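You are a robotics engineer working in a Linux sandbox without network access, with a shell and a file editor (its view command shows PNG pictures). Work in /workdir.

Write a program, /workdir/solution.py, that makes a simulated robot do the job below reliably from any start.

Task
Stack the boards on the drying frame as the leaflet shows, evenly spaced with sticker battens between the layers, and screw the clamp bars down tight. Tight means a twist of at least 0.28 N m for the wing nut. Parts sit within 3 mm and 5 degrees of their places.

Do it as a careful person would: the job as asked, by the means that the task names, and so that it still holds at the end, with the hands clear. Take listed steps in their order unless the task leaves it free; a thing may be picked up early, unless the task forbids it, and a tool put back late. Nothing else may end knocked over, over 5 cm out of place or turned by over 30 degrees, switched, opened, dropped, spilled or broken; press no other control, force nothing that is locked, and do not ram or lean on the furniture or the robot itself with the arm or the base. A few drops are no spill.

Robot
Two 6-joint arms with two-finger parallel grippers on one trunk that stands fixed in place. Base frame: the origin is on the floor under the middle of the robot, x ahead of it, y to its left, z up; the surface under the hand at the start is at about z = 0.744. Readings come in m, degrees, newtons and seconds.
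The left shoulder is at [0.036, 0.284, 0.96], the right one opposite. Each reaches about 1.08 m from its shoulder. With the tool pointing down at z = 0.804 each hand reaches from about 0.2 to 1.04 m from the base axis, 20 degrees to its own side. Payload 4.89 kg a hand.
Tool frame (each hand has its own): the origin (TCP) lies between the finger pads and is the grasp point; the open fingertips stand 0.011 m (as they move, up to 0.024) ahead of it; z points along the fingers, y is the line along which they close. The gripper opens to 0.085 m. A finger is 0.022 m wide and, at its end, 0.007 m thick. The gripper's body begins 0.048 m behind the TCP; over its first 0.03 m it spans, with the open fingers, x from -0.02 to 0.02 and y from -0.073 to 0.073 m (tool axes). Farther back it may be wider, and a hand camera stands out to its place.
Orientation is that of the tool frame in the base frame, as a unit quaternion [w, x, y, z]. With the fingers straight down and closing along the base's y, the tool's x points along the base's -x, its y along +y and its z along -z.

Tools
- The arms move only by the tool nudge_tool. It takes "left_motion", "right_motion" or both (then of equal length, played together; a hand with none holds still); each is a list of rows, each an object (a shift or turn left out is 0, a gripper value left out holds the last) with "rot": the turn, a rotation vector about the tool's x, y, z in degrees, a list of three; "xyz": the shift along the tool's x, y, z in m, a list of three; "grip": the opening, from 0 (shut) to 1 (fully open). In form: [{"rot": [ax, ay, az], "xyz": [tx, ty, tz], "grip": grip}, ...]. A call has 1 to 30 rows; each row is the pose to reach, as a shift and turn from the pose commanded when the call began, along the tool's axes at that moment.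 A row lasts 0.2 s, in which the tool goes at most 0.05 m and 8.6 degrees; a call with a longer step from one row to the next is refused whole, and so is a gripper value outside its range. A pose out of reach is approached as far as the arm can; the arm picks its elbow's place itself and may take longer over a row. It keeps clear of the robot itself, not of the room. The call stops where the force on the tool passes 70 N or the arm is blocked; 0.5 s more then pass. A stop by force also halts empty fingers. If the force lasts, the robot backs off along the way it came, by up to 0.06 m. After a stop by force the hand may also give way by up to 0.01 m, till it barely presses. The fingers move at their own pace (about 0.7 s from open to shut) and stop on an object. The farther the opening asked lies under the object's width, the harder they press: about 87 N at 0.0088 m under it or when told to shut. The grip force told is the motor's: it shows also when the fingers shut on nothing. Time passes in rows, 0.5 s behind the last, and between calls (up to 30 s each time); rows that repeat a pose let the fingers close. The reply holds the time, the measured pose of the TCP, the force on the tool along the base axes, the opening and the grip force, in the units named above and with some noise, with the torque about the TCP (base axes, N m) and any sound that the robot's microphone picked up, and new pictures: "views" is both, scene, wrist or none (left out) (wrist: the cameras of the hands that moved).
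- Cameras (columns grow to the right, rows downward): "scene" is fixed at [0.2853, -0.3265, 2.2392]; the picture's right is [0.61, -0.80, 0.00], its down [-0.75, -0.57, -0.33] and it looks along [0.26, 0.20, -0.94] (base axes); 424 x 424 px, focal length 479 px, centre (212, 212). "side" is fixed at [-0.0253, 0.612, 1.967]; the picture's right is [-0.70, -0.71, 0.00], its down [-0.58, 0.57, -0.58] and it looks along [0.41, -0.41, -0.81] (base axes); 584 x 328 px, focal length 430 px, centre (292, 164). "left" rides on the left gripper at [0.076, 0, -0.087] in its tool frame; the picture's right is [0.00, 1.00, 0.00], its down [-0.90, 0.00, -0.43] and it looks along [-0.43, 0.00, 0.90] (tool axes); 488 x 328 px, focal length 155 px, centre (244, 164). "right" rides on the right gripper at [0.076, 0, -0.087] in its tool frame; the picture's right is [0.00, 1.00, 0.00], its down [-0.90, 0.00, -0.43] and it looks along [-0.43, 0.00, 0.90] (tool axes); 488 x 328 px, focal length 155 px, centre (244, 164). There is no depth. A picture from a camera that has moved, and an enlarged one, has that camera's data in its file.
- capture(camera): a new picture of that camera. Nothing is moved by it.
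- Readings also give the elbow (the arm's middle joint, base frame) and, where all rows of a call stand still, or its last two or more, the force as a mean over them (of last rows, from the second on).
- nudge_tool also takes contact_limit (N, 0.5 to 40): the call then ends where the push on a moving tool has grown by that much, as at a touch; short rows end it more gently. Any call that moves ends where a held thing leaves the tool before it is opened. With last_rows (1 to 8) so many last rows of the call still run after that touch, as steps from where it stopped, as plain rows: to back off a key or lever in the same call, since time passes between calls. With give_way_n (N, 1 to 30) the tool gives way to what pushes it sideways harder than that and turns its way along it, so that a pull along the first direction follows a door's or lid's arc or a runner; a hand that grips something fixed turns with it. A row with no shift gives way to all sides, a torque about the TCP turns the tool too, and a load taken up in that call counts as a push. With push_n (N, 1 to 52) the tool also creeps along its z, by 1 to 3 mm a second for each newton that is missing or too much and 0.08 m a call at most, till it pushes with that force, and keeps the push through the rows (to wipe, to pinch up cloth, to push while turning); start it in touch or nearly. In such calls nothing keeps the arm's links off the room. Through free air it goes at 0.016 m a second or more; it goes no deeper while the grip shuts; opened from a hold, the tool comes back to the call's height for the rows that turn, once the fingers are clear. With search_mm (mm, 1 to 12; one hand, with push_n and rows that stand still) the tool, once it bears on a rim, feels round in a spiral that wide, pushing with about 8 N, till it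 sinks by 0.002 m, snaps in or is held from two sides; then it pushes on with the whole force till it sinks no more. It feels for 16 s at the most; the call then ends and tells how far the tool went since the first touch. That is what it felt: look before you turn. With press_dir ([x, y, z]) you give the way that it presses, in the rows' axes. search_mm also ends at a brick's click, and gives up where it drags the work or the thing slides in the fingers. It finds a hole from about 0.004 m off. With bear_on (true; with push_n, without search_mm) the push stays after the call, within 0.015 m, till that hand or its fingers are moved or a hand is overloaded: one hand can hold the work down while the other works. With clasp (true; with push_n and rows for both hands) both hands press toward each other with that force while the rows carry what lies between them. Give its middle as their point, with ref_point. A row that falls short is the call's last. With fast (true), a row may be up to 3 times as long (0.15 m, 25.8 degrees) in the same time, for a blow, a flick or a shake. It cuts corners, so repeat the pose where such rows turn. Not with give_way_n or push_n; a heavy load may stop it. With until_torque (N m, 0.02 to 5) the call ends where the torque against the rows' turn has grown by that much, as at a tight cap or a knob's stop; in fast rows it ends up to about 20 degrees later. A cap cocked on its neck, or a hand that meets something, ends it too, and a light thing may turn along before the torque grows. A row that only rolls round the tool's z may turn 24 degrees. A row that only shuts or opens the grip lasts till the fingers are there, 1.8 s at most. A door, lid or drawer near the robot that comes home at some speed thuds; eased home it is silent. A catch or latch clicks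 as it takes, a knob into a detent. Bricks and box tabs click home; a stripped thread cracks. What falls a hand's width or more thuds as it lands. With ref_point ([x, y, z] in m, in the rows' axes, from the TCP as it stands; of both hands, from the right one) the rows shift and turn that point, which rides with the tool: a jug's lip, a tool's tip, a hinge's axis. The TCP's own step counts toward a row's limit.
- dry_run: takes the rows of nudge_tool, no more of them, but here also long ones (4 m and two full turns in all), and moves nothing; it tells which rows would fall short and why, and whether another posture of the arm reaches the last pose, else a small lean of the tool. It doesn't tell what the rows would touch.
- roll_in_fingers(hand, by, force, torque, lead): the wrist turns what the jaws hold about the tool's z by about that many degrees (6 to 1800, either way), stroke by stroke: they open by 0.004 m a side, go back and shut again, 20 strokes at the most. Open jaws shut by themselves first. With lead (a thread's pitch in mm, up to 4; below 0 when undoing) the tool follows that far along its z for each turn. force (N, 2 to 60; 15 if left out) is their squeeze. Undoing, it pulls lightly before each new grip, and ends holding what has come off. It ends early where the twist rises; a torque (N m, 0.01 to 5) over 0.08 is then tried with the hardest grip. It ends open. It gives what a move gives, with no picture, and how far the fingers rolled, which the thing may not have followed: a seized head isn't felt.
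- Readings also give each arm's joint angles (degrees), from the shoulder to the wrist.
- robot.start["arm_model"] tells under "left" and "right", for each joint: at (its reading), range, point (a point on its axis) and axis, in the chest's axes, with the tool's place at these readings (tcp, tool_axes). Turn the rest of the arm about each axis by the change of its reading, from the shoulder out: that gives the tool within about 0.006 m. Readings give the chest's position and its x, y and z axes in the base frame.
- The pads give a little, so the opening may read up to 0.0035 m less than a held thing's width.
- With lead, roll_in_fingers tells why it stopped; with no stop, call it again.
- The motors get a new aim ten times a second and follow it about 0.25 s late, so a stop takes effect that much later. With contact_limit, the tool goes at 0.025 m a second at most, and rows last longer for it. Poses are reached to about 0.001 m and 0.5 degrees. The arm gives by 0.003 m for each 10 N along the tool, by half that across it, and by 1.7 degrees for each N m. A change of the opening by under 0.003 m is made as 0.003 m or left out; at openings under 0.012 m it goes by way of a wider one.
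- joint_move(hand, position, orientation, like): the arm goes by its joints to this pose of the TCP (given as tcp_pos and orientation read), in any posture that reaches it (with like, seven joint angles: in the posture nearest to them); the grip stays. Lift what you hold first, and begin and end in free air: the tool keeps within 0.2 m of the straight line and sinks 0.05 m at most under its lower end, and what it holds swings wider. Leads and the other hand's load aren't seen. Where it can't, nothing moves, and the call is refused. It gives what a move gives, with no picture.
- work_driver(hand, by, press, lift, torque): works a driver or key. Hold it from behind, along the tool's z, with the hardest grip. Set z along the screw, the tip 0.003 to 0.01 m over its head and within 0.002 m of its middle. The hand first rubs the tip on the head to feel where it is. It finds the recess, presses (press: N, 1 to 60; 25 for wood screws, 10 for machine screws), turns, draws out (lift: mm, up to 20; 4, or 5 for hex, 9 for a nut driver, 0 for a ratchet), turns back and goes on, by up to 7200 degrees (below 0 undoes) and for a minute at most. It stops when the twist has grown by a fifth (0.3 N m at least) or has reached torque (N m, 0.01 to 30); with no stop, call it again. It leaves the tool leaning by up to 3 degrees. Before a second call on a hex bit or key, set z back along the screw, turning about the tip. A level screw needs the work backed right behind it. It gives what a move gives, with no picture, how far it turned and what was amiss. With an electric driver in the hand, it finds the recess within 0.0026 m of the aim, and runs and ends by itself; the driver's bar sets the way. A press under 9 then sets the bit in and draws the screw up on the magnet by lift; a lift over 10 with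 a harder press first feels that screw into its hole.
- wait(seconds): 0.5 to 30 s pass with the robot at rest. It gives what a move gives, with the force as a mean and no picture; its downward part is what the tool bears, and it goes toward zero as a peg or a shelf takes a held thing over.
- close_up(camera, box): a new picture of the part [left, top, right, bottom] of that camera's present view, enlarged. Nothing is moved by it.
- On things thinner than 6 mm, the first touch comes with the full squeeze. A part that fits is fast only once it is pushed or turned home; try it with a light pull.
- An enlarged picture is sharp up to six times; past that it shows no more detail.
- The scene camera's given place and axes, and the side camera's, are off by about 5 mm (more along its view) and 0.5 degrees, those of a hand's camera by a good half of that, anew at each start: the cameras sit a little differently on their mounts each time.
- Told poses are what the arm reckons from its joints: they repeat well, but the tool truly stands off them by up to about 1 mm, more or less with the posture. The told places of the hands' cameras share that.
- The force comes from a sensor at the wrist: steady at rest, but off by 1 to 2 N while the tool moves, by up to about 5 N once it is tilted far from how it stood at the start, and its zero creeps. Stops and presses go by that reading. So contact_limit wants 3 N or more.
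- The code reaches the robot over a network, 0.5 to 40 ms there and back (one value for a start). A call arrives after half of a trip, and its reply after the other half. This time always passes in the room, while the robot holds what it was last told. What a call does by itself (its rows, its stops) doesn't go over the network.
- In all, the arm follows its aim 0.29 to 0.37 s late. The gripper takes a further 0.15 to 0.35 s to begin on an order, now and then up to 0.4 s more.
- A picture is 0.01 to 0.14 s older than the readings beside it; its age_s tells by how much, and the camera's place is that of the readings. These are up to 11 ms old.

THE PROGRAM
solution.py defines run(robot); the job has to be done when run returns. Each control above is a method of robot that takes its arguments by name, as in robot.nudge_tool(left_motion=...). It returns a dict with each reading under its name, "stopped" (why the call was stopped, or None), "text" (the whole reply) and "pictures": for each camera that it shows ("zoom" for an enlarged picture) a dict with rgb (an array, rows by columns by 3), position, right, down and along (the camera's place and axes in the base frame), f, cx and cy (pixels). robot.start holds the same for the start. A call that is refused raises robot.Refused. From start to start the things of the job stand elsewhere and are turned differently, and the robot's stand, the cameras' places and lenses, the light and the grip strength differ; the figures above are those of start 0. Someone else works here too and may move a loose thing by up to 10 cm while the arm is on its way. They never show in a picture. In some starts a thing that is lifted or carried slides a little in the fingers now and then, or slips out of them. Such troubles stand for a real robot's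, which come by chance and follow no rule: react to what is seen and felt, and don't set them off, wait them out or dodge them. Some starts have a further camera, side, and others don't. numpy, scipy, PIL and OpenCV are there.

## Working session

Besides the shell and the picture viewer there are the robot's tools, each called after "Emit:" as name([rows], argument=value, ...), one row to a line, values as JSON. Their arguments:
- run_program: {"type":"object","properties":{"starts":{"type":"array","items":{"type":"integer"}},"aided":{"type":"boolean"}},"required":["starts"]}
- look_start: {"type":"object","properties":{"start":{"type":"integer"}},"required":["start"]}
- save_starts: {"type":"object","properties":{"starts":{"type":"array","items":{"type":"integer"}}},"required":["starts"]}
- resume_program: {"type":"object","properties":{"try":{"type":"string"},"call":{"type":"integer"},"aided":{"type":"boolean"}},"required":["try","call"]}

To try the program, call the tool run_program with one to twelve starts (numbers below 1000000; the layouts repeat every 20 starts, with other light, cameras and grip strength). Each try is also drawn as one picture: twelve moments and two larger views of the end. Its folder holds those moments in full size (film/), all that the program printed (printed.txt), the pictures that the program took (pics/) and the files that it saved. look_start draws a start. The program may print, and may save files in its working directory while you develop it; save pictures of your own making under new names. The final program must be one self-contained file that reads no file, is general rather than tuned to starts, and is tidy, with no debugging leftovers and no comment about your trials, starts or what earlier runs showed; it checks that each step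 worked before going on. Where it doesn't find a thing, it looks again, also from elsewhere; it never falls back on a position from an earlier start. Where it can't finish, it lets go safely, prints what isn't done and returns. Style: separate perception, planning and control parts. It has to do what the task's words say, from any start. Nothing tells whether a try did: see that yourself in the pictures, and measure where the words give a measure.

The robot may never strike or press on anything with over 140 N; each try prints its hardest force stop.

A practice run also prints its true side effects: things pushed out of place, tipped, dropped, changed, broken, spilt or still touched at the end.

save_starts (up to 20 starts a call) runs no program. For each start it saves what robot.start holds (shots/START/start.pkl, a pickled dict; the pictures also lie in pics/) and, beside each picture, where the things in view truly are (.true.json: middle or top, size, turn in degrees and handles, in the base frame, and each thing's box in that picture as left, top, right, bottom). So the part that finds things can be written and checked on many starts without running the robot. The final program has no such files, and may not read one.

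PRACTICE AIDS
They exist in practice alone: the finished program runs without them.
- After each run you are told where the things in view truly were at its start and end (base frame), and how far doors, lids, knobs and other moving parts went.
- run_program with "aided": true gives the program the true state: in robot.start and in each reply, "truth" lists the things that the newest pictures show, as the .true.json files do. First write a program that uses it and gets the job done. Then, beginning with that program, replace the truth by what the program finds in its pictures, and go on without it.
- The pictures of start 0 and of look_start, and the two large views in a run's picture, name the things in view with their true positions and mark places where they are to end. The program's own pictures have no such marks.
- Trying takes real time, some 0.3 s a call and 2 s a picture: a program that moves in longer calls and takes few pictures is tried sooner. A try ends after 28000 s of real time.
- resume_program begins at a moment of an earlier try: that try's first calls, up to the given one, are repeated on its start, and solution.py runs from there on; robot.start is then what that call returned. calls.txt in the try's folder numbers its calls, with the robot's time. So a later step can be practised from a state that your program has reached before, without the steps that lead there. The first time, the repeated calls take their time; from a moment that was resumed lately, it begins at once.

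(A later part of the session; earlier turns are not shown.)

```bash
cd /workdir && cat src/d_see.py
```

```text
# ======================================================================================
# Perception: fitting models to the edges in pictures
# ======================================================================================

class View:
    """A picture with its camera's pose, and the bodies that screen parts of it."""

    def __init__(self, picture, correction=np.eye(4), screens=()):
        self.image = cv2.GaussianBlur(picture["rgb"].astype(np.float32), (0, 0), 0.8)
        left, _, right = np.linalg.svd(np.c_[picture["right"], picture["down"], picture["along"]])
        self.pose = make_pose(picture["position"], left @ right) @ correction
        self.focal = picture["f"]
        self.centre = np.array([picture["cx"], picture["cy"]]) - 0.5
        self.size = np.array(self.image.shape[1::-1])
        self.screens = list(screens)

    @property
    def eye(self):
        return self.pose[:3, 3]

    def project(self, points):
        seen = apply(inverse(self.pose), points)
        return seen[:, :2] / np.maximum(seen[:, 2:], 1e-3) * self.focal + self.centre

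    def shows(self, points, others=()):
        pixels = self.project(points)
        shown = ((pixels > 3) & (pixels < self.size - 4)).all(1)
        for body, margin in [(screen, 0.003) for screen in self.screens] + [(other, -0.0007) for other in others]:
            shown[shown] = ~body.hides(points[shown], self.eye, margin)
        return shown

    def covered_by(self, bodies):
        """A picture that is 1 where the bodies are and 0 elsewhere."""
        cover = np.zeros(self.image.shape[:2], np.float32)
        for body in bodies:
            for prism in body.shape.prisms:
                pixels = self.project(apply(body.pose, prism.corners))
                if np.abs(pixels).max() < 5000:
                    cv2.fillConvexPoly(cover, cv2.convexHull(np.int32(np.rint(pixels))), 1.0)
        return cover

    def sample(self, pixels):
        """The colours at a two-dimensional array of pixels."""
        pixels = np.clip(pixels, -1, self.size).astype(np.float32)
        return cv2.remap(self.image, pixels, None, cv2.INTER_CUBIC, borderMode=cv2.BORDER_REPLICATE)

    def corrected(self, correction):
        view = copy.copy(self)
        view.pose = self.pose @ correction
        return view


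class EdgeTrace:
    """The picture's contrast across a body's visible edges, and how the edges move with the unknowns.

    The twelve unknowns are a step of the body and a step of the camera, each in units of its freedom.
    """
    STEP = 0.5

    def __init__(self, view, body, others, freedom, spread):
        index = body.shape.edges_seen_from(apply(inverse(body.pose), view.eye))
        index = index[view.shows(apply(body.pose, body.shape.points[index]), others)]
        self.count = len(index)
        if not self.count:
            return
        to_camera = inverse(view.pose) @ body.pose
        self.points = body.shape.points[index]
        self.crosswise = np.abs(body.shape.tangents[index, 1]) > 0.9
        seen = apply(to_camera, self.points)
        pixels = view.project(apply(body.pose, self.points))
        along = unit(view.project(apply(body.pose, self.points + 1e-4 * body.shape.tangents[index])) - pixels)
        across = along[:, ::-1] * (-1, 1)
        self.pixels_per_metre = view.focal / seen[:, 2]
        pull = np.c_[across, -(across * seen[:, :2]).sum(1) / seen[:, 2]] * self.pixels_per_metre[:, None]
        own = pull @ to_camera[:3, :3]
        self.slopes = np.c_[own, np.radians(np.cross(self.points, own)),
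                            -pull, -np.radians(np.cross(seen, pull))] @ freedom
        self.reach = int(np.clip(2.5 * spread * np.percentile(np.linalg.norm(self.slopes, axis=1), 85), 2, 60))
        offsets = np.arange(-self.reach - 2, self.reach + 2.1, self.STEP)
        lines = pixels[:, None] + offsets[:, None] * across[:, None]
        colours = np.mean([view.sample(lines + aside * along[:, None]) for aside in (-1.5, 0, 1.5)], axis=0)
        before, after = colours[:, :-4], colours[:, 4:]
        brightness = ndimage.maximum_filter1d(np.linalg.norm(after + before, axis=2) / 2, 13, axis=1)
        self.contrast = np.linalg.norm(after - before, axis=2) / (0.85 * brightness + 40)
        self.offsets = offsets[2:-2]

    def merits(self, steps, slack):
        """How much contrast the edges would lie on after each step; slack is a share of the reach."""
        merit = self.contrast / (self.contrast + 0.1)
        merit = ndimage.gaussian_filter1d(merit, slack * self.reach / self.STEP, axis=1, mode="constant")
        merit[:, [0, -1]] = 0
        columns = np.rint((steps @ self.slopes.T - self.offsets[0]) / self.STEP).astype(int)
        return merit[np.arange(self.count), np.clip(columns, 0, len(self.offsets) - 1)].sum(1)

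    def nearest_edges(self):
        """For each point the offset of the likeliest edge in pixels, and its distinctness from 0 to 1."""
        before, here, after = self.contrast[:, :-2], self.contrast[:, 1:-1], self.contrast[:, 2:]
        offsets = self.offsets[1:-1]
        appeal = np.sqrt(here) * np.exp(-(offsets / self.reach) ** 2) * ((here >= before) & (here > after))
        best = np.arange(self.count), appeal.argmax(1)
        bend = np.minimum(before[best] - 2 * here[best] + after[best], -1e-9)
        between = np.clip((before[best] - after[best]) / (2 * bend), -1, 1)
        distinct = np.clip((here[best] - 0.015) / 0.04, 0, 1) * (appeal[best] > 0)
        return offsets[best[1]] + self.STEP * between, distinct


@dataclass
class Fit:
    body: Body
    correction: np.ndarray
    support: float = 0.0  # the share of the visible edges that the pictures bear out
    end_support: float = 0.0  # the same for the edges that run along the body's width
    strength: float = 0.0  # how much contrast the edges lie on, from 0 to 1


def fit_edges(views, body, freedom, others=(), camera_freedom=np.zeros(6), search=True, level=False):
    """Moves a body, and the camera if that is free, till its edges lie on those in the pictures.

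    A freedom holds the likely errors along and about the body's or the camera's own axes;
    with `level`, the body's are along and about those of the base.
    """
    axes = body.pose[:3, :3].T if level else np.eye(3)
    freedom = block_diag(axes, axes, np.eye(6)) * np.r_[freedom, camera_freedom]
    total, correction = np.zeros(12), np.eye(4)
    for stage, spread in enumerate((1.0, 0.3, 0.15, 0.05)):
        traces = [EdgeTrace(view.corrected(correction), body, others, freedom, spread) for view in views]
        traces = [trace for trace in traces if trace.count]
        if sum(trace.count for trace in traces) < 15:
            return Fit(body, correction)
        if stage == 0 and search:
            step = searched_step(traces)
        else:
            step, borne_out = solved_step(traces, total)
        total += step
        body = body.at(body.pose @ step_pose((freedom @ step)[:6]))
        correction = correction @ step_pose((freedom @ step)[6:])
    ends = borne_out[np.hstack([trace.crosswise for trace in traces])]
    strength = sum(trace.merits(step[None], 0.1)[0] for trace in traces) / len(borne_out)
    return Fit(body, correction, borne_out.mean(), ends.mean() if len(ends) > 5 else 1.0, strength)


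def searched_step(traces):
    scatter = np.random.default_rng(0).normal(size=(2500, 12)) * np.any(traces[0].slopes, axis=0)
    best = scatter[0] = np.zeros(12)
    for spread in (1.0, 0.35, 0.12):
        steps = best + spread * scatter
        merits = sum(trace.merits(steps, 0.06 * spread) for trace in traces)
        best = steps[np.argmax(merits * np.exp(-0.005 * (steps ** 2).sum(1)))]
    return best


def solved_step(traces, total):
    slopes = np.vstack([trace.slopes for trace in traces])
    offsets, distinct = np.hstack([trace.nearest_edges() for trace in traces])
    leeway = np.hstack([0.5 + 0.0002 * trace.pixels_per_metre for trace in traces])
    reach = np.hstack([np.full(trace.count, trace.reach) for trace in traces])
    step = np.zeros(12)
    for _ in range(8):
        weights = distinct / (1 + ((offsets - slopes @ step) / np.maximum(0.7 * leeway, reach / 5)) ** 2)
        step = np.linalg.solve(slopes.T @ (slopes * weights[:, None]) + np.eye(12),
                               slopes.T @ (weights * offsets) - total)
    return step, distinct * (np.abs(offsets - slopes @ step) < 1.6 * leeway)


def refit(view, body, freedom, others=()):
    """Fits a body near where it is expected, and searches more widely if that does not convince."""
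    fit = fit_edges([view], body, freedom, others)
    for widening in (2, 4):
        if fit.support < 0.82 or fit.end_support < 0.5:
            wider = fit_edges([view], body, np.multiply(freedom, widening), others).body
            fit = max(fit, fit_edges([view], wider, freedom, others), key=lambda fit: fit.support + fit.end_support / 4)
    return fit


def freedom_of(level=0.0, height=0.0, yaw=0.0, tilt=0.0):
    return np.array([level, level, height, tilt, tilt, yaw])


def calibrate_camera(views, frame):
    """The frame's pose and a hand camera's mounting error, from views of the frame from several sides."""
    singles = [fit_edges([view], frame, freedom_of(0.008, 0.007, 1.0)).body for view in views]
    singles = [fit_edges([view], body, freedom_of(0.002, 0.004, 0.5, 0.3)).body for view, body in zip(views, singles)]
    rows = np.vstack([np.c_[np.eye(3), -view.pose[:3, :3]] for view in views] + [0.05 * np.eye(6)[3:]])
    places = np.hstack([body.position for body in singles] + [np.zeros(3)])
    solution = np.linalg.lstsq(rows, places, rcond=None)[0]
    yaw = heading(np.median([body.pose[:3, 0] for body in singles], axis=0))
    fit = Fit(frame.at(shift(*solution[:3]) @ turn(z=yaw)), shift(*solution[3:]))
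    for _ in range(2):
        before = fit.correction
        fit = fit_edges([view.corrected(before) for view in views], fit.body, freedom_of(0.001, 0.002, 0.3),
                        camera_freedom=freedom_of(0.001, 0.002, 0.3, 0.3), search=False)
        fit.correction = before @ fit.correction
    return fit
```

```bash
cd /workdir && cat src/e_find.py
```

```text
# ======================================================================================
# Perception: finding things
# ======================================================================================

WORK_AREA = np.array([(0.12, -0.85), (1.15, 0.85)])


class TopMap:
    """A level plane as pictures show it, seen from straight above, in logarithmic colours."""

    def __init__(self, views, area, height, cell, others=()):
        self.origin, self.height, self.cell = np.array(area[0]), height, cell
        x, y = np.meshgrid(*(np.arange(low, high, cell) for low, high in zip(*area)))
        self.points = np.dstack([x, y, np.full_like(x, height)])
        total, count = np.zeros(self.points.shape, np.float32), np.zeros(x.shape, np.float32)
        coarse = self.points[1::3, 1::3]
        for view in views:
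            shown = view.shows(coarse.reshape(-1, 3), others).reshape(coarse.shape[:2])
            shown = cv2.resize(shown.astype(np.float32), x.shape[::-1]) > 0.9
            total += view.sample(view.project(self.points.reshape(-1, 3)).reshape(*x.shape, 2)) * shown[..., None]
            count += shown
        self.known = count > 0
        self.colours = np.log(np.maximum(total, 0) / np.maximum(count, 1)[..., None] + 8)
        self.table_colour = commonest(self.colours[self.known]) if self.known.any() else np.zeros(3)
        self.colours = ((self.colours - self.table_colour) * self.known[..., None]).astype(np.float32)

    def colour_beside(self, bodies):
        """The colour of the table near these bodies, clear of their shadows."""
        points, colours = self.points[self.known][::7], self.colours[self.known][::7]
        gaps = np.min([body.clearance(points) for body in bodies] + [np.ones(len(points))], axis=0)
        beside = (gaps > 0.015) & (gaps < 0.08)
        return self.table_colour + (commonest(colours[beside]) if beside.any() else 0)

    def scan(self, feature, score, least, step=2.0):
        """The places where a pattern of boxes scores well, best first, as (score, pose).

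        The score gets a function for the feature's mean over a box (x, y, length, width) of the pattern.
        """
        rows, columns = feature.shape
        best, best_yaw = np.full(feature.shape, -np.inf, np.float32), np.zeros(feature.shape)
        for yaw in np.arange(0, 180, step):
            warp = cv2.getRotationMatrix2D((columns / 2, rows / 2), yaw, 1)
            size = (np.abs(warp[:, :2]) @ (columns, rows)).astype(int)
            warp[:, 2] += (size - (columns, rows)) / 2
            scores = score(self.box_means(cv2.warpAffine(feature, warp, tuple(size))))
            scores = cv2.warpAffine(scores, warp, (columns, rows), flags=cv2.WARP_INVERSE_MAP | cv2.INTER_LINEAR)
            best_yaw[scores > best] = yaw
            best = np.maximum(best, scores)
        return [(best[at], shift(*self.points[at]) @ turn(z=best_yaw[at])) for at in self.peaks(best, least, 0.02)]

    def box_means(self, feature):
        rows, columns = feature.shape
        rim = int(0.2 / self.cell)

        @lru_cache(maxsize=None)
        def blurred(*size):
            means = cv2.blur(feature, tuple(int(side / self.cell / 2) * 2 + 1 for side in size))
            return cv2.copyMakeBorder(means, rim, rim, rim, rim, cv2.BORDER_CONSTANT)

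        def mean(x, y, length, width):
            column, row = rim + round(x / self.cell), rim + round(y / self.cell)
            return blurred(length, width)[row:row + rows, column:column + columns]

        return mean

    def peaks(self, scores, least, apart):
        tops = (scores == ndimage.maximum_filter(scores, int(2 * apart / self.cell))) & (scores > least)
        return sorted(zip(*np.nonzero(tops)), key=lambda at: -scores[at])


def commonest(colours):
    """The colour that most of the others lie close to."""
    colours = colours[::max(1, len(colours) // 1500)]
    tints = np.c_[colours[:, 0] - colours[:, 1], colours[:, 1] - colours[:, 2], colours[:, 1] / 6]
    close = cdist(tints, tints) < 0.04
    return colours[close[close.sum(1).argmax()]].mean(0)


def area_round(position, radius):
    return np.array([position[:2] - radius, position[:2] + radius])


def find_frame(views, area, table):
    """Finds the frame by its two green strips."""
    def strips(mean):
        pieces = [mean(x, y, 0.055, 0.03) - np.maximum(mean(x, y - 0.04, 0.055, 0.02), mean(x, y + 0.04, 0.055, 0.02))
                  for x in (-0.055, 0, 0.055) for y in (-STRIP_Y, STRIP_Y)]
        return (np.min(pieces, axis=0) + np.mean(pieces, axis=0)) / 2

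    top = TopMap(views, area, table + STRIP_TOP, 0.004)
    fits = []
    for _, pose in top.scan(top.colours[..., 1] - top.colours[..., 0], strips, 0.08, step=3.0)[:3]:
        fit = fit_edges(views, Body(FRAME, shift(z=-STRIP_TOP) @ pose), freedom_of(0.006, 0.008, 2.0))
        fits.append(fit_edges(views, fit.body, freedom_of(0.003, 0.005, 0.7)))
    return max(fits, key=lambda fit: fit.support, default=None)


def plank_score(kind):
    """Scores a rectangle of the kind's size that is more like wood than what lies all round it."""
    third, core = kind.length / 3 - 0.004, kind.width - 0.008

    def score(mean):
        sides = [mean(x, 0, third, core) - mean(x, side * (kind.width / 2 + 0.007), third, 0.006)
                 for x in (-third, 0, third) for side in (-1, 1)]
        ends = [mean(end * (kind.length / 2 - 0.007), 0, 0.008, core)
                - mean(end * (kind.length / 2 + 0.008), 0, 0.008, core) for end in (-1, 1)]
        sides, ends = (sum(np.log(np.maximum(step, 0.02)) for step in steps) / len(steps) for steps in (sides, ends))
        return np.exp(0.55 * sides + 0.45 * ends)

    return score


def face_grid(body, grown, height, rows):
    """Points in rows along a piece of timber, whose outline is grown or shrunk first."""
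    x, y = np.meshgrid(np.linspace(*span(body.kind.length + 2 * grown), 30),
                       np.linspace(*span(body.kind.width + 2 * grown), rows))
    return apply(body.pose, np.c_[x.ravel(), y.ravel(), np.full(x.size, height)])


def top_face(body):
    return face_grid(body, -0.005, body.kind.height, 3)


def share_shown(views, body, others=()):
    points = face_grid(body, 0.004, body.kind.height, 2)
    return np.any([view.shows(points, others) for view in views], axis=0).mean()


def colours_at(views, points, others=()):
    colours = [view.sample(view.project(points)[None])[0][view.shows(points, others)] for view in views]
    return np.log(np.maximum(np.vstack(colours), 0) + 8)


def overlap(a, b):
    """Whether two parts claim the same room."""
    return (b.clearance(face_grid(a, -0.004, a.kind.height / 2, 3)) < 0).mean() > 0.1


def share_like(colours, colour):
    off = colours - colour
    return np.mean((np.abs(off[:, 0] - off[:, 2]) < 0.15) & (np.abs(off[:, 0]) < 0.2))


def both_ends_seen(views, body, colour, others=()):
    """Whether the wood's colour is seen to stop just where the body does."""
    def colours_across(x, heights):
        points = [(x, y, z) for y in np.linspace(-0.007, 0.007, 7) for z in heights]
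        return colours_at(views, apply(body.pose, points), others)

    for end in (-1, 1):
        inside = colours_across(end * (body.kind.length / 2 - 0.006), [body.kind.height])
        outside = colours_across(end * (body.kind.length / 2 + 0.006), [0, body.kind.height])
        if not (len(inside) and len(outside) and share_like(inside, colour) > 0.6 > share_like(outside, colour)):
            return False
    return True


class Palette:
    """Tells the kinds of timber apart by their size and by their tint: their colour beside the table's."""
    TINT = np.array([[1, 1, 1], [0, -1, 0], [-1, 0, 0]])  # red less blue, red less green, red
    SCATTER = np.array([0.09, 0.04, 0.11])
    WOODS = {"dark": (0.35, 0.23, -0.06), "orange": (0.43, 0.19, 0.42), "pale": (0.11, 0.0, 0.42)}

    def __init__(self):
        self.tints = {kind: np.array(self.WOODS[kind.wood]) for kind in BOARDS + (BATTEN, BAR)}

    def oddness(self, kind, tint):
        return np.linalg.norm((tint - self.tints[kind]) / self.SCATTER, axis=-1)

    def kind_like(self, kind, tint):
        return min(BOARDS, key=lambda board: self.oddness(board, tint)) if kind in BOARDS else kind

    def suits(self, kind, tints):
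        """Which tints are more like the kind's than like other wood's, or the table's in light and shade."""
        rivals = [tint for other, tint in self.tints.items() if other.wood != kind.wood] + [(0, 0, 0), (0, 0, -0.4)]
        limit = np.min([np.linalg.norm((tints - rival) / self.SCATTER, axis=-1) for rival in rivals], axis=0)
        return self.oddness(kind, tints) < np.minimum(limit, 5)

    def learn(self, finds):
        """Shifts all tints together till they suit the finds, and then takes each kind's from its own finds."""
        def misfit(offset):
            return sum(min(self.oddness(self.kind_like(find.body.kind, find.tint - offset), find.tint - offset), 4)
                       for find in finds)

        offset = min((find.tint - tint for find in finds for tint in self.tints.values()), key=misfit, default=0)
        kinds = [self.kind_like(find.body.kind, find.tint - offset) for find in finds]
        for kind, tint in self.tints.items():
            own = [find.tint for find, like in zip(finds, kinds) if like is kind]
            self.tints[kind] = np.median(own + [tint + offset], axis=0)


@dataclass
class Find:
    body: Body
    merit: float
    whole: bool = True
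    tint: np.ndarray = None


def find_planks(views, area, table, palette, others=()):
    """The pieces of timber that lie on the table, best first."""
    top = TopMap(views, area, table + 0.017, 0.0025, others)
    lightness, redness = (top.colours @ np.float32(weights) for weights in ((1.6, 0, -1), (1.9, -1.3, -0.5)))
    finds = []
    for kind, feature in ((PALE, lightness), (BATTEN, lightness), (DARK, redness), (BAR, redness)):
        for score, pose in top.scan(feature, plank_score(kind), 0.14)[:20]:
            guess = part(kind, shift(z=-0.017) @ pose)
            if share_shown(views, guess, others) > 0.6:
                fit = fit_edges(views, guess, (0.003, 0.0015, 0, 0, 0, 0.8), others)
                colours = colours_at(views, top_face(fit.body), others)
                colour = np.median(colours, axis=0)
                if share_like(colours, colour) > 0.8:
                    merit = score * np.sqrt(fit.support) * share_like(colours, colour) ** 2
                    whole = both_ends_seen(views, fit.body, colour, others)
                    finds.append(Find(fit.body, merit, whole, colour @ Palette.TINT))
    table_tint = top.colour_beside([find.body for find in without_overlaps(finds)]) @ Palette.TINT
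    for find in finds:
        find.tint = find.tint - table_tint
        find.body = part(palette.kind_like(find.body.kind, find.tint), find.body.pose)
    return without_overlaps([find for find in finds if palette.oddness(find.body.kind, find.tint) < 4.5])


def without_overlaps(finds):
    kept = []
    for find in sorted(finds, key=lambda find: -find.merit):
        if not any(overlap(find.body, other.body) for other in kept):
            kept.append(find)
    return kept


class WoodCloud:
    """Where in space several views show one kind of wood that the known bodies don't account for."""

    def __init__(self, views, kind, palette, table, table_tint, known):
        self.views, self.kind, self.ridges = views, kind, []
        for view in views:
            wood = np.float32(palette.suits(kind, np.log(view.image + 8) @ Palette.TINT - table_tint))
            wood *= 1 - 0.7 * view.covered_by(known)
            width = kind.width * view.focal / (view.eye[2] - table)
            self.ridges.append(cv2.GaussianBlur(wood, (0, 0), width / 4) - 0.8 * cv2.GaussianBlur(wood, (0, 0), width))

    def density(self, points):
        return np.mean([ndimage.map_coordinates(ridges, view.project(points.reshape(-1, 3)).T[::-1], order=0)
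                        for view, ridges in zip(self.views, self.ridges)], axis=0).reshape(points.shape[:-1])

    def best_axis(self, low, high):
        """The pose, in a box, of the middle line that runs through most of the wood."""
        random = np.random.default_rng(0)
        points = random.uniform(low, high, (100000, 3))
        ends = random.choice(points[np.argsort(-self.density(points))[:1200]], (8000, 2))
        along = np.linspace(*span(0.96 * self.kind.length), 20)[:, None]
        for spread in (0.02, 0.012, 0.007, 0.004, 0.002, 0.001, 0):
            middles, directions = ends.mean(1, keepdims=True), unit(ends[:, 1:] - ends[:, :1])
            lines = middles + along * directions
            best = lines[np.argsort(-self.density(lines).mean(1))[:30]][:, [0, -1]]
            ends = np.repeat(best, 100, axis=0) + spread * random.normal(size=(3000, 2, 3))
        direction = best[0, 1] - best[0, 0]
        return shift(*best[0].mean(0)) @ turn(z=heading(direction)) @ turn(y=angle_between(direction, UP) - 90)

    def rule_out(self, body):
        for view, ridges in zip(self.views, self.ridges):
            ridges *= 1 - view.covered_by([body])


def fit_fallen_plank(views, kind, axis, known):
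    """Fits a piece of timber that lies along an axis, whichever way it has rolled."""
    freedom = np.array([0.008, 0.002, 0.004, 6, 1.5, 0.7])
    fits = [fit_edges(views, centred(kind, axis @ turn(x=roll)), freedom, known) for roll in np.arange(-3, 5) * 22.5]
    fits = [fit_edges(views, fit.body, freedom / 2, known) for fit in sorted(fits, key=lambda fit: -fit.strength)[:3]]
    return max(fits, key=lambda fit: fit.strength)


def find_fallen_plank(views, last, area, table, palette, known):
    """Finds a piece of timber in any attitude: as it was last seen, on its edge, across others or on the stack."""
    table_tint = TopMap(views, area, table, 0.0025, known).colour_beside(known) @ Palette.TINT
    cloud = WoodCloud(views, last.kind, palette, table, table_tint, known)
    alike = [body for body in known if body.kind and body.kind.wood == last.kind.wood]
    fits = [fit_edges(views, last, freedom_of(0.002, 0.001, 0.5, 0.5), known)]
    while len(fits) < 4 and fits[-1].support < 0.9:
        axis = shift(z=-0.008) @ cloud.best_axis((*area[0], table), (*area[1], table + ROD_TOP + 0.03))
        fit = fit_fallen_plank(views, last.kind, axis, known)
        log("  fallen", last.kind.name, round(fit.support, 2), round(fit.end_support, 2), round(fit.strength, 2), fit.body.middle - (0, 0, table), fit.body.pose[2, :3], delta(axis, fit.body.pose))
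        possible = fit.body.bottom > table - 0.004 and not any(overlap(fit.body, body) for body in alike)
        fits.append(fit if possible else Fit(fit.body, fit.correction))
        cloud.rule_out(centred(last.kind, axis))
    fit = max(fits, key=lambda fit: fit.support)
    return fit.body if fit.support > 0.7 else None


def small_things(top):
    """The spots of a map that have edges in all directions and calm round them, the most striking first."""
    inner = cv2.erode(np.float32(top.known), np.ones((5, 5)))
    x, y = (cv2.Sobel(top.colours[..., 2], -1, *order) * inner for order in ((1, 0), (0, 1)))
    xx, yy, xy = (cv2.GaussianBlur(product, (0, 0), 0.009 / top.cell) for product in (x * x, y * y, x * y))
    busy = np.sqrt(np.maximum((xx + yy) / 2 - np.hypot((xx - yy) / 2, xy), 0))
    around = np.median([np.roll(busy, step, (0, 1)) for step in circle(0.042 / top.cell, count=12).astype(int)], axis=0)
    return [top.points[at] for at in top.peaks(busy - 1.5 * around, 0.05, 0.016)]


def likeliest_rest(view, spot, floor, others):
    """Fits a nut whose middle is near a spot, whichever way it rests."""
    rests = [(yaw, tilt) for tilt in (UPRIGHT, ON_SIDE, WINGS_DOWN) for yaw in range(0, 360 if tilt else 180, 15)]
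    steps, guesses = np.random.default_rng(0).normal(size=(400, 2)), []
    for yaw, tilt in rests:
        nut = resting_nut(spot, yaw, tilt, floor)
        trace = EdgeTrace(view, nut, others, 0.004 * np.r_[nut.pose[:2, :3].T, np.zeros((9, 2))], 1.0)
        if trace.count > 60:
            merits = trace.merits(steps, 0.06) / (trace.count + 10)
            guesses.append((merits.max(), nut.carried_by(shift(*0.004 * steps[merits.argmax()]))))
    fits = [fit_resting_nut(view, nut, others) for _, nut in sorted(guesses, key=lambda guess: -guess[0])[:5]]
    return max(fits, key=lambda fit: fit.strength, default=None)


def fit_resting_nut(view, nut, others):
    for spread in (1.0, 0.4):
        fit = fit_edges([view], nut, spread * freedom_of(0.001, 0, 8), others, level=True)
        nut = fit.body
    return fit


def find_nuts(views, area, floor, others, likely):
    """The nuts that rest on a level floor, best first; `likely` tells the spots that are worth a try."""
    finds = []
    for spot in list(filter(likely, small_things(TopMap(views, area, floor + BOSS_HEIGHT, 0.0015, others))))[:24]:
        view = min(views, key=lambda view: np.abs(view.project(spot[None]) - view.size / 2).max())
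        fit = likeliest_rest(view, spot, floor, others)
        if fit and fit.support > 0.74:
            finds.append(Find(fit.body, fit.support))
    return without_overlaps(finds)


def settle_nut(steep_view, slant_view, nut, sinkings, others):
    """A nut may have rolled till a wing is down, or sunk into a gap, which shows only in a slanting view."""
    def slant_support(fit):
        return fit_edges([slant_view], fit.body, freedom_of(0.001, 0.001), others).support

    ray, fits = nut.middle - steep_view.eye, []
    for roll, sunk in itertools.product((0, 10, -10, 20, -20) if abs(nut.pose[2, 2]) < 0.2 else (0,), sinkings):
        guess = nut.at(shift(*-sunk * ray / ray[2]) @ nut.pose @ turn(z=roll))
        fits.append(fit_resting_nut(steep_view, guess, others))
    log("  rolls", [(round(f.support, 2), round(slant_support(f), 2)) for f in fits])
    return max(fits, key=slant_support)
```

```bash
cd /workdir && cat src/f_plan.py
```

```text
# ======================================================================================
# Planning
# ======================================================================================

ROLL_LIMIT = 171.0
FIRST_ROLL, LAST_ROLL = -160.0, 90.0  # the last joint where a nut meets its rod, and where each stroke ends
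WING_TIP_HEIGHT = 0.0153  # where the pads meet the wings, above the nut's underside
WING_GRIP_DEPTH = 0.0137  # how far the fingertips reach down past the wings' tops
CANT_PER_GAP = 8000  # how far timber is canted between the pads, for each metre that their gap exceeds its width


def tool_down(position, yaw):
    """The tool pointing straight down, with its x axis and so its camera toward the yaw."""
    return shift(*position) @ turn(z=yaw) @ turn(x=180)


def raised(pose, height):
    return shift(z=height) @ pose


def straight_path(start, goal, pace=0.04, swing=8.0):
    way, rotation = goal[:3, 3] - start[:3, 3], rotation_vector(inverse(start) @ goal)
    count = int(max(np.linalg.norm(way) / pace, np.linalg.norm(rotation) / swing)) + 1
    return [shift(*share * way) @ start @ turn(*share * rotation) for share in np.arange(1, count + 1) / count]


class Reach:
    """Where an arm gets in its elbow-up posture."""

    def __init__(self, model, chest):
        points, axes = np.array(model["point"]), np.array(model["axis"])
        self.base = points[0] + chest
        self.side_step = (points[5] - points[0]) @ axes[1]
        self.longest = sum(np.linalg.norm(np.cross(points[b] - points[a], axes[1])) for a, b in ((1, 3), (3, 4)))
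        self.wrist_link = abs((model["tcp"] - points[5]) @ axes[5])
        self.tool_length = abs((model["tcp"] - points[5]) @ axes[6])

    def wrist(self, pose):
        """The middles of the wrist's three housings, from the tool inward."""
        outer = apply(pose, (0, 0, -self.tool_length))
        spoke = (outer - self.base)[:2]
        bearing = heading(spoke) - np.degrees(np.arcsin(np.clip(self.side_step / np.linalg.norm(spoke), -1, 1)))
        sideways = turn(z=bearing)[:3, 1]
        middle = outer - self.wrist_link * unit(np.cross(pose[:3, 2], sideways))
        return np.array([outer, middle, middle - self.side_step * sideways])

    def roll(self, pose):
        """The last joint's angle about the tool's z."""
        outer, middle, _ = self.wrist(pose)
        return -heading((middle - outer) @ pose[:3, :3])

    def rolled(self, position, roll):
        """The tool pointing straight down, with the last joint at that angle."""
        pose = tool_down(position, 180)
        return pose @ turn(z=roll - self.roll(pose))

    def strain(self, pose):
        """How far a pose is too distant (positive) or too near (negative); 0 if it is in reach."""
        outer, _, inner = self.wrist(pose) - self.base
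        too_near = min(np.linalg.norm(outer[:2]) - 0.22, np.linalg.norm(inner) - 0.14, 0)
        return too_near or max(np.linalg.norm(inner) - self.longest + 0.006, 0)

    def allows(self, pose, headroom=0.04):
        """Whether the tool gets to a pose, and away from it upward and backward."""
        return all(not self.strain(near) and abs(self.roll(near)) < ROLL_LIMIT
                   for near in (pose, raised(pose, headroom), pose @ shift(z=-0.035)))

    def within(self, pose):
        """The pose, shifted toward or away from the arm's base till it is in reach."""
        outward = unit((pose[:3, 3] - self.base) * (1, 1, 0))
        for _ in range(60):
            if not self.strain(pose):
                break
            pose = shift(*-0.015 * np.sign(self.strain(pose)) * outward) @ pose
        return pose

    def arc(self, start, goal):
        """A path round the arm's base, on which the last joint turns the way that its range allows."""
        ends = np.array([(np.hypot(*spoke[:2]), heading(spoke), spoke[2])
                         for spoke in (start[:3, 3] - self.base, goal[:3, 3] - self.base)])
        roll = self.roll(goal) - self.roll(start)
        rest = rotation_vector(inverse(start) @ goal @ turn(z=-roll))

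        def pose_at(share):
            radius, bearing, height = ends[0] + share * (ends[1] - ends[0])
            axes = (start @ turn(*share * rest) @ turn(z=share * roll))[:3, :3]
            return make_pose(self.base + apply(turn(z=bearing), (radius, 0, height)), axes)

        steps = [inverse(pose_at(share)) @ pose_at(share + 0.1) for share in np.arange(10) / 10]
        count = int(10 * max(max(np.linalg.norm(step[:3, 3]) / 0.04, np.linalg.norm(rotation_vector(step)) / 8)
                             for step in steps)) + 1
        return [pose_at(share) for share in np.arange(1, count + 1) / count]

    def route(self, start, goal, ceiling, load=None):
        """Up till the fingers and their load are over the ceiling, across, and down to the goal.

        Timber is swung round only where its ends stay clear of the arm's shoulder.
        """
        def aloft(pose):
            lowest = min(pose[2, 3] - 0.025, load.carried_by(pose).bottom if load else np.inf)
            return self.within(raised(pose, max(0, ceiling - lowest)))

        def out(pose):
            spoke = (pose[:3, 3] - self.base) * (1, 1, 0)
            return shift(*max(0, 0.42 - np.linalg.norm(spoke)) * unit(spoke)) @ pose if long_load else pose

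        long_load = load is not None and load.kind is not NUT
        up, over = aloft(start), aloft(goal)
        return (straight_path(start, up) + straight_path(up, out(up)) + self.arc(out(up), out(over))
                + straight_path(out(over), over) + straight_path(over, goal))

    def lookout(self, point, yaw, start, back=0.0):
        """A pose at a point, or so far back from it, along the yaw or against it: whichever turns the wrist less."""
        poses = [self.within(tool_down(point, yaw + flip) @ shift(x=-back)) for flip in (0, 180)]
        return min(poses, key=lambda pose: (abs(self.roll(pose)) > 145, abs(self.roll(pose) - self.roll(start))))


def room_between(a, b, enough=0.03):
    """The clearance of two bodies, or `enough` if it is more."""
    room = enough
    for one, other in ((a, b), (b, a)):
        points, corners = one.points, other.corners
        points = points[((points > corners.min(0) - enough) & (points < corners.max(0) + enough)).all(1)]
        if len(points):
            room = min(room, other.clearance(points).min())
    return room


def room_for_hand(reach, pose, gap, obstacles, table):
    """How far the hand stays from the obstacles on its way straight down to a pose."""
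    wrist, housing, jaws = reach.wrist(pose), Body(HOUSING, pose), Body(jaws_shape(round(gap, 3)), pose)
    room = min(wrist[:, 2].min() - 0.07, housing.bottom - 0.005, jaws.bottom + 0.001) - table
    for body in obstacles:
        room = min(room, body.clearance(wrist).min() - 0.07)
        for piece, margin in ((housing, 0.005), (jaws, 0.0)):
            for height in np.arange(0, body.top + 0.015 - piece.bottom, 0.03):
                room = min(room, room_between(piece.carried_by(shift(z=height)), body) - margin)
    return room


@dataclass
class Grasp:
    pose: np.ndarray
    width: float
    opening: float
    cost: float
    way_out: np.ndarray


def grasps_across(top, width, height, depth, stances):
    """Grasps along the y of a pose on a part's top. A stance is (flip, shift along x, pitch, roll, cost)."""
    way_out = unit(UP - top[2, 1] * top[:3, 1])
    for flip, along, pitch, roll, cost in stances:
        rise = 0.011 * abs(np.sin(np.radians(pitch))) + (width / 2 + 0.008) * abs(np.sin(np.radians(roll)))
        reach = min(depth, height - rise - 0.002)
        pose = (top @ turn(z=flip) @ shift(along + 0.6 * reach * np.tan(np.radians(pitch)), 0, -reach)
                @ turn(x=180 + roll) @ turn(y=pitch) @ shift(z=-fingertip(width)))
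        yield Grasp(pose, width, width + 0.014, cost, way_out)
        if not roll:
            yield Grasp(pose, width, width + 0.007, cost + 0.8, way_out)


def timber_grasps(body):
    """A piece of timber is best taken off its middle, where the hand camera sees one of its ends."""
    kind = body.kind
    quarters = max(range(4), key=lambda count: (body.pose @ turn(x=90 * count))[2, 2])
    width, height = (kind.height, kind.width) if quarters % 2 else (kind.width, kind.height)
    top = body.pose @ shift(z=kind.height / 2) @ turn(x=90 * quarters) @ shift(z=height / 2)
    spots = [(kind.length / 2 - inset, cost)
             for inset, cost in ((0.1, 0), (0.08, 0.5), (0.055, 1), (0.025, 1.5), (0.125, 2.5))]
    spots = [(along, cost + 4000 * max(along - 0.05, 0) ** 2) for along, cost in spots]  # held far out, it sags
    stances = [(flip, along, pitch, roll, cost + abs(pitch) / 10 + abs(roll) / 2)
               for flip in (0, 180) for along, cost in spots
               for pitch in (0, 15, -15, 28, -28) for roll in (0, 5, -5, 9, -9, 13, -13)]
    shallow = [(flip, along, pitch, roll, cost + 2.5) for flip, along, pitch, roll, cost in stances if not roll]
    return [*grasps_across(top, width, height, 0.015 if kind is BAR else min(0.012, height - 0.003), stances),
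            *grasps_across(top, width, height, 0.006, shallow)]


def nut_grasps(nut):
    """A nut is best taken by its wing tips; one on its side with the wrist and its camera toward the wings.

    The other grasps serve to get it out of a tight place.
    """
    def top_over(point, rise):
        return shift(*point + rise * UP) @ turn(z=heading(nut.pose[:, 1]) - 90)

    tips, tilt = apply(nut.pose, WING_TIP_HEIGHT * UP), angle_between(nut.pose[:3, 2], UP)
    droop = abs(nut.pose[2, 1]) * NUT.width / 2
    brush = max(0.0057 - (tips[2] - droop - nut.bottom), 0)  # for a wing that is down the fingertips brush the floor
    leans = list(itertools.product((0, 180), (0, 20, -20, 35, -35)))
    by_tips = [(flip, 0, pitch, 0, abs(pitch) / 20 if tilt < 45 else
                abs(pitch + 20) / 40 if flip == 0 and pitch <= 0 else 3 + abs(pitch) / 20)
               for flip, pitch in leans if not (pitch and brush > 0.0005)]
    awkward = [(flip, 0, pitch, 0, 6 + abs(pitch) / 20) for flip, pitch in leans if tilt < 110]
    width = NUT.width if brush < 0.002 else NUT.width - 0.0014
    other_way = (NUT.length, BOSS_HEIGHT, 0.009) if tilt < 45 else (0.02, NUT.length, 0.015)
    return [*grasps_across(top_over(tips, 0.005), width, tips[2] + 0.005 - nut.bottom + brush,
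                           0.012 + droop, by_tips),
            *grasps_across(top_over(nut.middle, 0 if tilt < 45 else BOSS_RADIUS) @ turn(z=90), *other_way, awkward)]


def grasps_for(body):
    return nut_grasps(body) if body.kind is NUT else timber_grasps(body)


def squared_up(load, gap):
    """A piece of timber in the fingers, as square to the pads as their gap shows it to be."""
    axis = 1 + np.argmax(np.abs(load.pose[1, 1:3]))
    play = max(gap - (load.kind.width, load.kind.height)[axis - 1] - 0.0001, 0) * CANT_PER_GAP
    swing = swing_between(load.pose[:3, axis] * np.sign(load.pose[1, axis]), np.eye(3)[1])
    lengthwise = load.pose[:3, 0]
    pivot = load.middle - (load.middle @ lengthwise) * lengthwise
    return load.carried_by(turn_about(pivot, swing - np.clip(swing @ lengthwise, -play, play) * lengthwise))


def settling_release(load, rest):
    """The tool's pose for putting a load down so that it comes to rest like the given body.

    Where the tool would have to lean far for that, the load is let go on an edge, and settles by itself.
    """
    pose = rest.pose @ inverse(load.pose)
    upright = swing_between(pose[:3, 2], -UP)
    spared = np.clip(np.linalg.norm(upright) - 36, 0, 56) * (0.55 if load.kind is NUT else 0.8)
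    pose = turn_about(rest.position, spared * unit(upright)) @ pose
    return raised(pose, rest.bottom - load.carried_by(pose).bottom)


def offset_from(target, body):
    """How far a piece of timber lies from its target, and by what angle it is turned or tilted."""
    angle = max(abs(wrap(angle_between(body.pose[:3, axis], target.pose[:3, axis]), 180)) for axis in (0, 1))
    return np.linalg.norm(body.middle - target.middle), angle


class Planner:
    """Chooses the arm, the grasp and the place of release."""

    def __init__(self, bench, rig):
        self.bench, self.rig = bench, rig

    def grasp(self, body, slot):
        """The arm and grasp for a part, by preference such that it can go straight to the slot."""
        grasps = grasps_for(body)
        for grasp in grasps:
            grasp.cost += 2 * sum(np.allclose(grasp.pose, miss, atol=0.01) for miss in self.bench.misses)
        arms = self.rig.arms_by_distance(body.position, self.bench.target(slot).position)
        offers = [(grasp.cost + 5 * rank, arm, grasp) for rank, arm in enumerate(arms) for grasp in grasps]
        best = np.inf, None, None
        for cost, arm, grasp in sorted(offers, key=lambda offer: offer[0]):
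            if cost >= best[0]:
                break
            cost += self.trouble(arm, grasp, body, slot, best[0] - cost)
            if cost < best[0] and self.rig.reaches(arm, grasp.pose):
                best = cost, arm, grasp
        log("  grasp", round(best[0], 2), *([best[1].name, (inverse(body.pose) @ best[2].pose)[:3, 3], best[2].pose[:3, 2], best[2].opening, "room", round(room_for_hand(best[1].reach, best[2].pose, best[2].opening, self.bench.neighbours(body), self.bench.table), 4), "roll", round(best[1].reach.roll(best[2].pose))] if best[1] else []))
        return best[1:]

    def trouble(self, arm, grasp, body, slot, bearable):
        """What a grasp costs in wrist turning, regripping and lack of room; infinite if it is impossible."""
        if not arm.reach.allows(grasp.pose):
            return np.inf
        cost = abs(arm.reach.roll(grasp.pose) - arm.reach.roll(arm.aim)) / 300
        if self.release(arm, body.carried_by(inverse(grasp.pose)), slot, grasp.pose) is None:
            cost += 8
        if cost >= bearable:
            return np.inf
        room = room_for_hand(arm.reach, grasp.pose, grasp.opening, self.bench.neighbours(body), self.bench.table)
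        return cost + max(0, 0.002 - room) / 0.001 if room > -0.0012 else np.inf

    def drag(self, body):
        """How to draw a hemmed-in part free with the shut fingertips: the arm, their pose on it, and the way."""
        def ease(way):
            moved = body.carried_by(shift(*way))
            if bench.margin_of([moved.middle]) < min(bench.margin_of([body.middle]), 0) - 0.007 or any(
                    room_between(moved, other) < room - 0.001 for other, room in zip(others, rooms)):
                return -np.inf
            return max(1000 * min(room_for_hand(arm.reach, shift(*way) @ grasp.pose, grasp.opening, others,
                                                bench.table), 0.005) - grasp.cost
                       for grasp in plain) - 10 * np.linalg.norm(way)

        bench, arm = self.bench, self.rig.arms_by_distance(body.position)[0]
        others, yaw = bench.neighbours(body), heading(body.pose[:, 0])
        rooms = [room_between(body, other, 0.002) for other in others]
        plain = sorted((grasp for grasp in grasps_for(body) if angle_between(grasp.pose[:3, 2], -grasp.way_out) < 1),
                       key=lambda grasp: grasp.cost)[:24]
        way = max((apply(turn(z=yaw), (*step, 0)) for length in (0.007, 0.014, 0.03, 0.06, 0.1)
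                   for step in circle(length, count=8 if body.kind is NUT else 4)), key=ease)
        poses = [tool_down((*body.middle[:2], body.top), yaw + flip) @ turn(y=pitch) @ shift(z=-fingertip(0))
                 for pitch in (0, 20, -20) for flip in (0, 180, 90, 270)]
        pose = next((pose for pose in poses if arm.reach.allows(pose)
                     and room_for_hand(arm.reach, pose, 0.0, others, bench.table) > 0), None)
        log("  drag", body.kind.name, way, ease(way), ease(0 * way), pose is not None)
        return (arm, pose, way) if pose is not None and ease(way) > ease(0 * way) else None

    def release(self, arm, load, slot, start):
        """The tool's pose that puts a load in its slot, or None if it is held unsuitably for that."""
        target = self.bench.target(slot)
        if load.kind is not slot.kind:
            return None
        if slot.kind is NUT:
            pivot = apply(load.pose, WING_TIP_HEIGHT * UP)  # the rod's tip swings the nut upright about this
            pose = arm.reach.rolled((*target.position[:2], self.bench.table + ROD_TOP + WING_TIP_HEIGHT), FIRST_ROLL)
            square = (angle_between(load.pose[:3, 2], -UP) < 8
                      and abs(load.pose[2, 1]) < 0.04 and abs(load.pose[1, 1]) > 0.95)
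            return pose @ shift(*-pivot) if square and arm.reach.allows(pose) else None
        poses = [make_pose(target.middle, target.pose[:3, :3]) @ turn(z=flip) @ turn(x=over)
                 @ inverse(make_pose(load.middle, load.pose[:3, :3])) for flip in (0, 180) for over in (0, 180)]
        poses = [pose for pose in poses if angle_between(pose[:3, 2], -UP) < 36 and arm.reach.allows(pose, 0.12)
                 and room_for_hand(arm.reach, pose, load.kind.width, [self.bench.frame], self.bench.table) > 0]
        rolls = [arm.reach.roll(pose) for pose in poses]
        efforts = [abs(roll - arm.reach.roll(start)) + 0.3 * abs(roll) for roll in rolls]
        return poses[np.argmin(efforts)] if poses else None

    def resting_place(self, arm):
        """Where to put a load down, right side up if the grasp allows: the resting part and the tool's pose."""
        bench, held = self.bench, arm.held
        spots = held.position + 0.03 * np.array(list(itertools.product(range(-20, 21), range(-20, 21), [0])))
        spots[:, 2] = bench.table
        spots = spots[np.min([body.clearance(spots) for body in bench.stack], axis=0) > 0.11]
        handy = (2 * held.position + (0.42, 0, bench.table)) / 3  # toward where both hands work with ease
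        spots = sorted((spot for spot in spots if bench.margin_of([spot]) > 0),
                       key=lambda spot: np.linalg.norm(spot - handy))
        for tilt, spot in itertools.product((UPRIGHT, ON_SIDE), spots):
            places = [(rest, settling_release(arm.load, rest)) for rest in self.rests(arm, spot, tilt)]
            places.sort(key=lambda place: abs(arm.reach.roll(place[1]) - 0.7 * arm.reach.roll(arm.aim)))
            for rest, pose in places:
                if (arm.reach.allows(pose) and room_for_hand(arm.reach, pose, 0.06, [], bench.table) > 0.005
                        and self.is_free(rest)
                        and room_for_hand(arm.reach, pose, arm.gap + 0.016, bench.neighbours(rest), bench.table) > 0.003
                        and self.rig.reaches(arm, pose)):
                    return rest, pose
        raise Setback(f"there is no free place for the {held.kind.name}")

    def rests(self, arm, spot, tilt):
        """How the load could rest on a spot; a nut on its side only so that it can be stood up from there."""
        yaws = heading(self.bench.frame.pose[:, 0]) + np.arange(0, 360, 30)
        if arm.load.kind is not NUT:
            return [part(arm.load.kind, shift(*spot) @ turn(z=yaw)) for yaw in yaws if tilt == UPRIGHT]
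        return [resting_nut(spot, yaw, tilt, self.bench.table) for yaw in yaws
                if tilt == UPRIGHT or abs(arm.reach.roll(tool_down(spot, yaw))) < 130]

    def is_free(self, rest):
        margin, room = (0.07, 0.05) if rest.kind is NUT else (-0.01, 0.02)
        return (self.bench.margin_of(rest.corners[:8]) > margin and room_between(rest, self.bench.frame, 0.05) >= 0.05
                and all(room_between(rest, other, room) >= room for other in self.bench.neighbours(rest)))
```

```bash
cd /workdir && cat src/g_control.py
```

```text
# ======================================================================================
# Control
# ======================================================================================

TIMBER_SQUEEZE, NUT_SQUEEZE = 0.0095, 0.006  # how far under a part's width the fingers are told to close
CLEAR_GAP = NUT.width + 0.012  # the fingers pass round a nut's wings
DRIVE_GAP = 0.021  # they stand loosely beside its boss, and push its wings round
BOSS_GAP = NUT.length - NUT_SQUEEZE  # they grip its boss
DRIVE_REACH = fingertip(DRIVE_GAP) + 0.005  # the TCP's height over its underside
SEATED_TWIST, TIGHT_TWIST = 0.2, 0.45  # N m; the task asks for 0.28


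class Setback(Exception):
    """A step went wrong in a way that another try may mend."""


class Dropped(Setback):
    def __init__(self, body):
        super().__init__(f"the {body.kind.name} slipped out of the fingers")
        self.body = body


class Camera:
    def __init__(self, robot, name, arm=None):
        self.robot, self.name, self.arm = robot, name, arm
        self.first = View(robot.start["pictures"][name])
        self.mount = inverse(arm.pose) @ self.first.pose if arm else None
        self.correction = np.eye(4)

    def enlarge(self, middle, share):
        """A new view of that share of the whole picture."""
        half = self.first.size * np.clip(share, 1 / 6, 1) / 2
        middle = np.clip(middle, half, self.first.size - half)
        box = np.rint([*middle - half, *middle + half]).astype(int).tolist()
        reply = self.robot.close_up(camera=self.name, box=box)
        screens = [Body(jaws_shape(round(self.arm.gap, 3)), self.arm.pose)] if self.arm else []
        return View(reply["pictures"]["zoom"], self.correction, screens)

    def view_of(self, points, margin):
        """A new view that just holds these points and a margin round them."""
        now = self.arm.pose @ self.mount if self.arm else self.first.pose
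        whole = self.first.corrected(inverse(self.first.pose) @ now @ self.correction)
        points = np.vstack([points + (*offset, 0) for offset in circle(margin, count=8)])
        pixels = np.clip(whole.project(points), 0, whole.size)
        return self.enlarge((pixels.min(0) + pixels.max(0)) / 2, max(np.ptp(pixels, axis=0) / whole.size))

    def tiles(self):
        return [self.enlarge(self.first.size * corner, 0.54) for corner in itertools.product((0, 1), repeat=2)]


class Arm:
    """One arm: its readings, the pose last commanded (aim), and what it holds, in the tool's axes (load)."""

    def __init__(self, robot, name):
        self.robot, self.name = robot, name
        self.reach = Reach(robot.start["arm_model"][name], robot.start["chest position"])
        self.read(robot.start)
        self.aim, self.load, self.empty_gap = self.pose, None, 0.0
        self.camera = Camera(robot, name, self)
        self.rest_pose = tool_down(self.reach.base + (0.24, 0.38 * np.sign(self.reach.base[1]), 0.19), 180)

    def read(self, reply):
        w, x, y, z = reply[f"{self.name}_orientation"]
        self.pose = make_pose(reply[f"{self.name}_tcp_pos"], Rotation.from_quat([x, y, z, w]).as_matrix())
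        self.gap = reply[f"{self.name}_finger_gap"]
        self.force = np.array(reply[f"{self.name}_contact_force"])
        self.torque = np.array(reply[f"{self.name}_wrist_torque"])

    @property
    def held(self):
        return self.load.carried_by(self.pose)

    def nudge(self, rows, **options):
        """Plays rows; returns why they were cut short, or None."""
        reply = self.robot.nudge_tool(**{f"{self.name}_motion": rows}, **options)
        self.read(reply)
        self.aim = self.aim @ shift(*rows[-1].get("xyz", ())) @ turn(*rows[-1].get("rot", ()))
        stopped = reply["stopped"] or ("a pose was out of reach" if "out of reach" in reply["text"] else None)
        if stopped:
            self.aim = self.pose
        if self.load and (self.gap < self.empty_gap + 0.001 or "left the tool" in reply["text"]):
            lost, self.load = self.held, None
            raise Dropped(lost)
        return stopped

    def rows_for(self, path):
        rows, last = [], np.zeros(3)
        for pose in path:
            step = inverse(self.aim) @ pose
            short = rotation_vector(step)
            last = min(short, short - 360 * unit(short), key=lambda rotation: np.linalg.norm(rotation - last))
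            rows.append({"xyz": step[:3, 3].tolist(), "rot": last.tolist()})
        return rows

    def can_follow(self, path):
        """Asks the robot whether a path is in reach and clear of itself."""
        poses = [path[int(index)] for index in np.linspace(0, len(path) - 1, 30)]
        return "fall short" not in self.robot.dry_run(**{f"{self.name}_motion": self.rows_for(poses)})["text"]

    def follow(self, path, gap=None, **options):
        for first in range(0, len(path), 29):
            rows = self.rows_for(path[first:first + 29])
            if gap is not None:
                rows[0]["grip"] = gap / FULL_GAP
            stopped = self.nudge(rows + rows[-1:], **options)
            if stopped:
                return stopped
        return None

    def go(self, path, gap=None, **options):
        """Follows a path through free air.

        Rows are relative, so the reckoned aim drifts with the way gone, while a single reading is off by
        the joints' friction: the two are blended.
        """
        way = np.linalg.norm(path[-1][:3, 3] - self.aim[:3, 3])
        stopped = self.follow(path, gap, **options)
        if stopped:
            raise Setback(stopped)
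        error = inverse(self.aim) @ self.pose
        self.aim = self.aim @ shift(*min(0.25 + 4 * way, 0.9) * error[:3, 3]) @ turn(*0.2 * rotation_vector(error))

    def move(self, goal, pace=0.04, **options):
        self.go(straight_path(self.aim, goal, pace), **options)

    def lower_to(self, goal, pace, limit=5.0, up=UP):
        """Lowers the tool gently to a pose, past brief touches; returns how far short of it it stops."""
        short = np.inf
        for _ in range(4):
            touched = self.follow(straight_path(self.aim, goal, pace), contact_limit=limit)
            before, short = short, (self.pose[:3, 3] - goal[:3, 3]) @ up
            self.aim = shift(*short * up) @ goal if touched else goal
            if not touched or short < 0.001 or short > before - 0.0004:
                break
        return short

    def set_gap(self, gap):
        self.nudge([{"grip": min(gap / FULL_GAP, 1.0)}])

    def take(self, body, width):
        self.empty_gap = width - (NUT_SQUEEZE if body.kind is NUT else TIMBER_SQUEEZE)
        self.set_gap(self.empty_gap)
        if not -0.004 < self.gap - width < 0.003:
            self.set_gap(max(self.gap, width) + 0.006)
            raise Setback(f"the fingers did not close on the {body.kind.name}")
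        load = body.carried_by(inverse(self.pose))
        self.load = load.carried_by(shift(y=-load.middle[1]))

    def let_go(self, slack):
        self.load = None
        self.set_gap(self.gap + 2 * slack)

    def withdraw(self):
        self.move(self.aim @ shift(z=-0.028), pace=0.01)

    def roll(self, angle, swing, sink=0.0, gap=None, **options):
        """Turns the tool about its own axis, after setting the fingers."""
        count = int(np.ceil(abs(angle) / swing))
        rows = [{"rot": [0, 0, angle * i / count], "xyz": [0, 0, sink * i / count]} for i in range(1, count + 1)]
        return self.nudge(([{"grip": gap / FULL_GAP}] if gap else []) + rows, **options)

    def turn_back(self, angle, gap):
        if self.roll(-angle, 22.5, gap=CLEAR_GAP):
            raise Setback("the hand could not turn back round the nut")
        self.set_gap(gap)

    def wind(self, angle, swing, twist, gap):
        """Screws a nut on, stroke by stroke; returns what is left of the angle when it resists with that twist."""
        while angle > 1:
            if self.reach.roll(self.aim) > LAST_ROLL - 5:
                spare = 4 if gap == DRIVE_GAP else 0
                self.turn_back(180 + spare, gap)
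                angle += spare
            if not NUT.length - 0.004 < self.gap < DRIVE_GAP + 0.006:
                raise Setback("the fingers are not beside the nut's boss")
            start = self.reach.roll(self.aim)
            stroke = min(angle, LAST_ROLL - start, 29 * swing)
            stopped = self.roll(stroke, swing, stroke / 360 * THREAD_PITCH,
                                until_torque=np.clip(twist - self.torque[2], 0.08, twist))
            angle -= self.reach.roll(self.aim) - start
            log("  stroke", round(stroke), round(self.reach.roll(self.pose), 1), self.force, self.torque, self.gap, self.pose[:3, 3])
            if stopped or self.torque[2] > twist:
                break
        return angle

    def holds_twist(self, twist):
        """Turns a gripped nut on in small steps; tells whether it came to withstand the twist at rest."""
        for _ in range(6):
            reached = self.torque[2] > twist
            self.roll(0.1 if reached else np.clip(3 * (twist - self.torque[2]), 0.6, 1.2), 2)
            log("  twist", round(self.reach.roll(self.pose), 1), self.force, self.torque, self.gap)
            if reached and self.torque[2] > 0.85 * twist:
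                return True
        return False


class Rig:
    """Both arms, of which one works while the other is parked."""

    def __init__(self, robot, bench):
        self.bench = bench
        self.arms = [Arm(robot, "right"), Arm(robot, "left")]
        self.working = self.arms[0]

    def arms_by_distance(self, *points):
        return sorted(self.arms, key=lambda arm: np.linalg.norm(points - arm.reach.base, axis=1).sum())

    def route(self, arm, goal):
        return arm.reach.route(arm.aim, goal, self.bench.ceiling, arm.load)

    def reaches(self, arm, goal):
        self.make_way(arm)
        return arm.can_follow(self.route(arm, goal))

    def make_way(self, arm):
        self.park(*(other for other in self.arms if other is not arm))
        self.working = arm

    def park(self, *arms):
        for arm in sorted(arms, key=lambda arm: arm is not self.working):
            if flat_distance(arm.pose, arm.rest_pose) > 0.02:
                arm.go(self.route(arm, arm.rest_pose))

    def travel(self, arm, goal, gap=None):
        self.make_way(arm)
        arm.go(self.route(arm, goal), gap)

    def hover(self, arm, point, height, yaw=None, back=0.0):
        """Brings a hand's camera over a point, with empty fingers out of its way."""
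        yaw = heading(arm.aim[:, 0]) if yaw is None else yaw
        self.travel(arm, arm.reach.lookout(point + height * UP, yaw, arm.aim, back))
        if not arm.load and arm.gap < FULL_GAP - 0.005:
            arm.set_gap(FULL_GAP)
```

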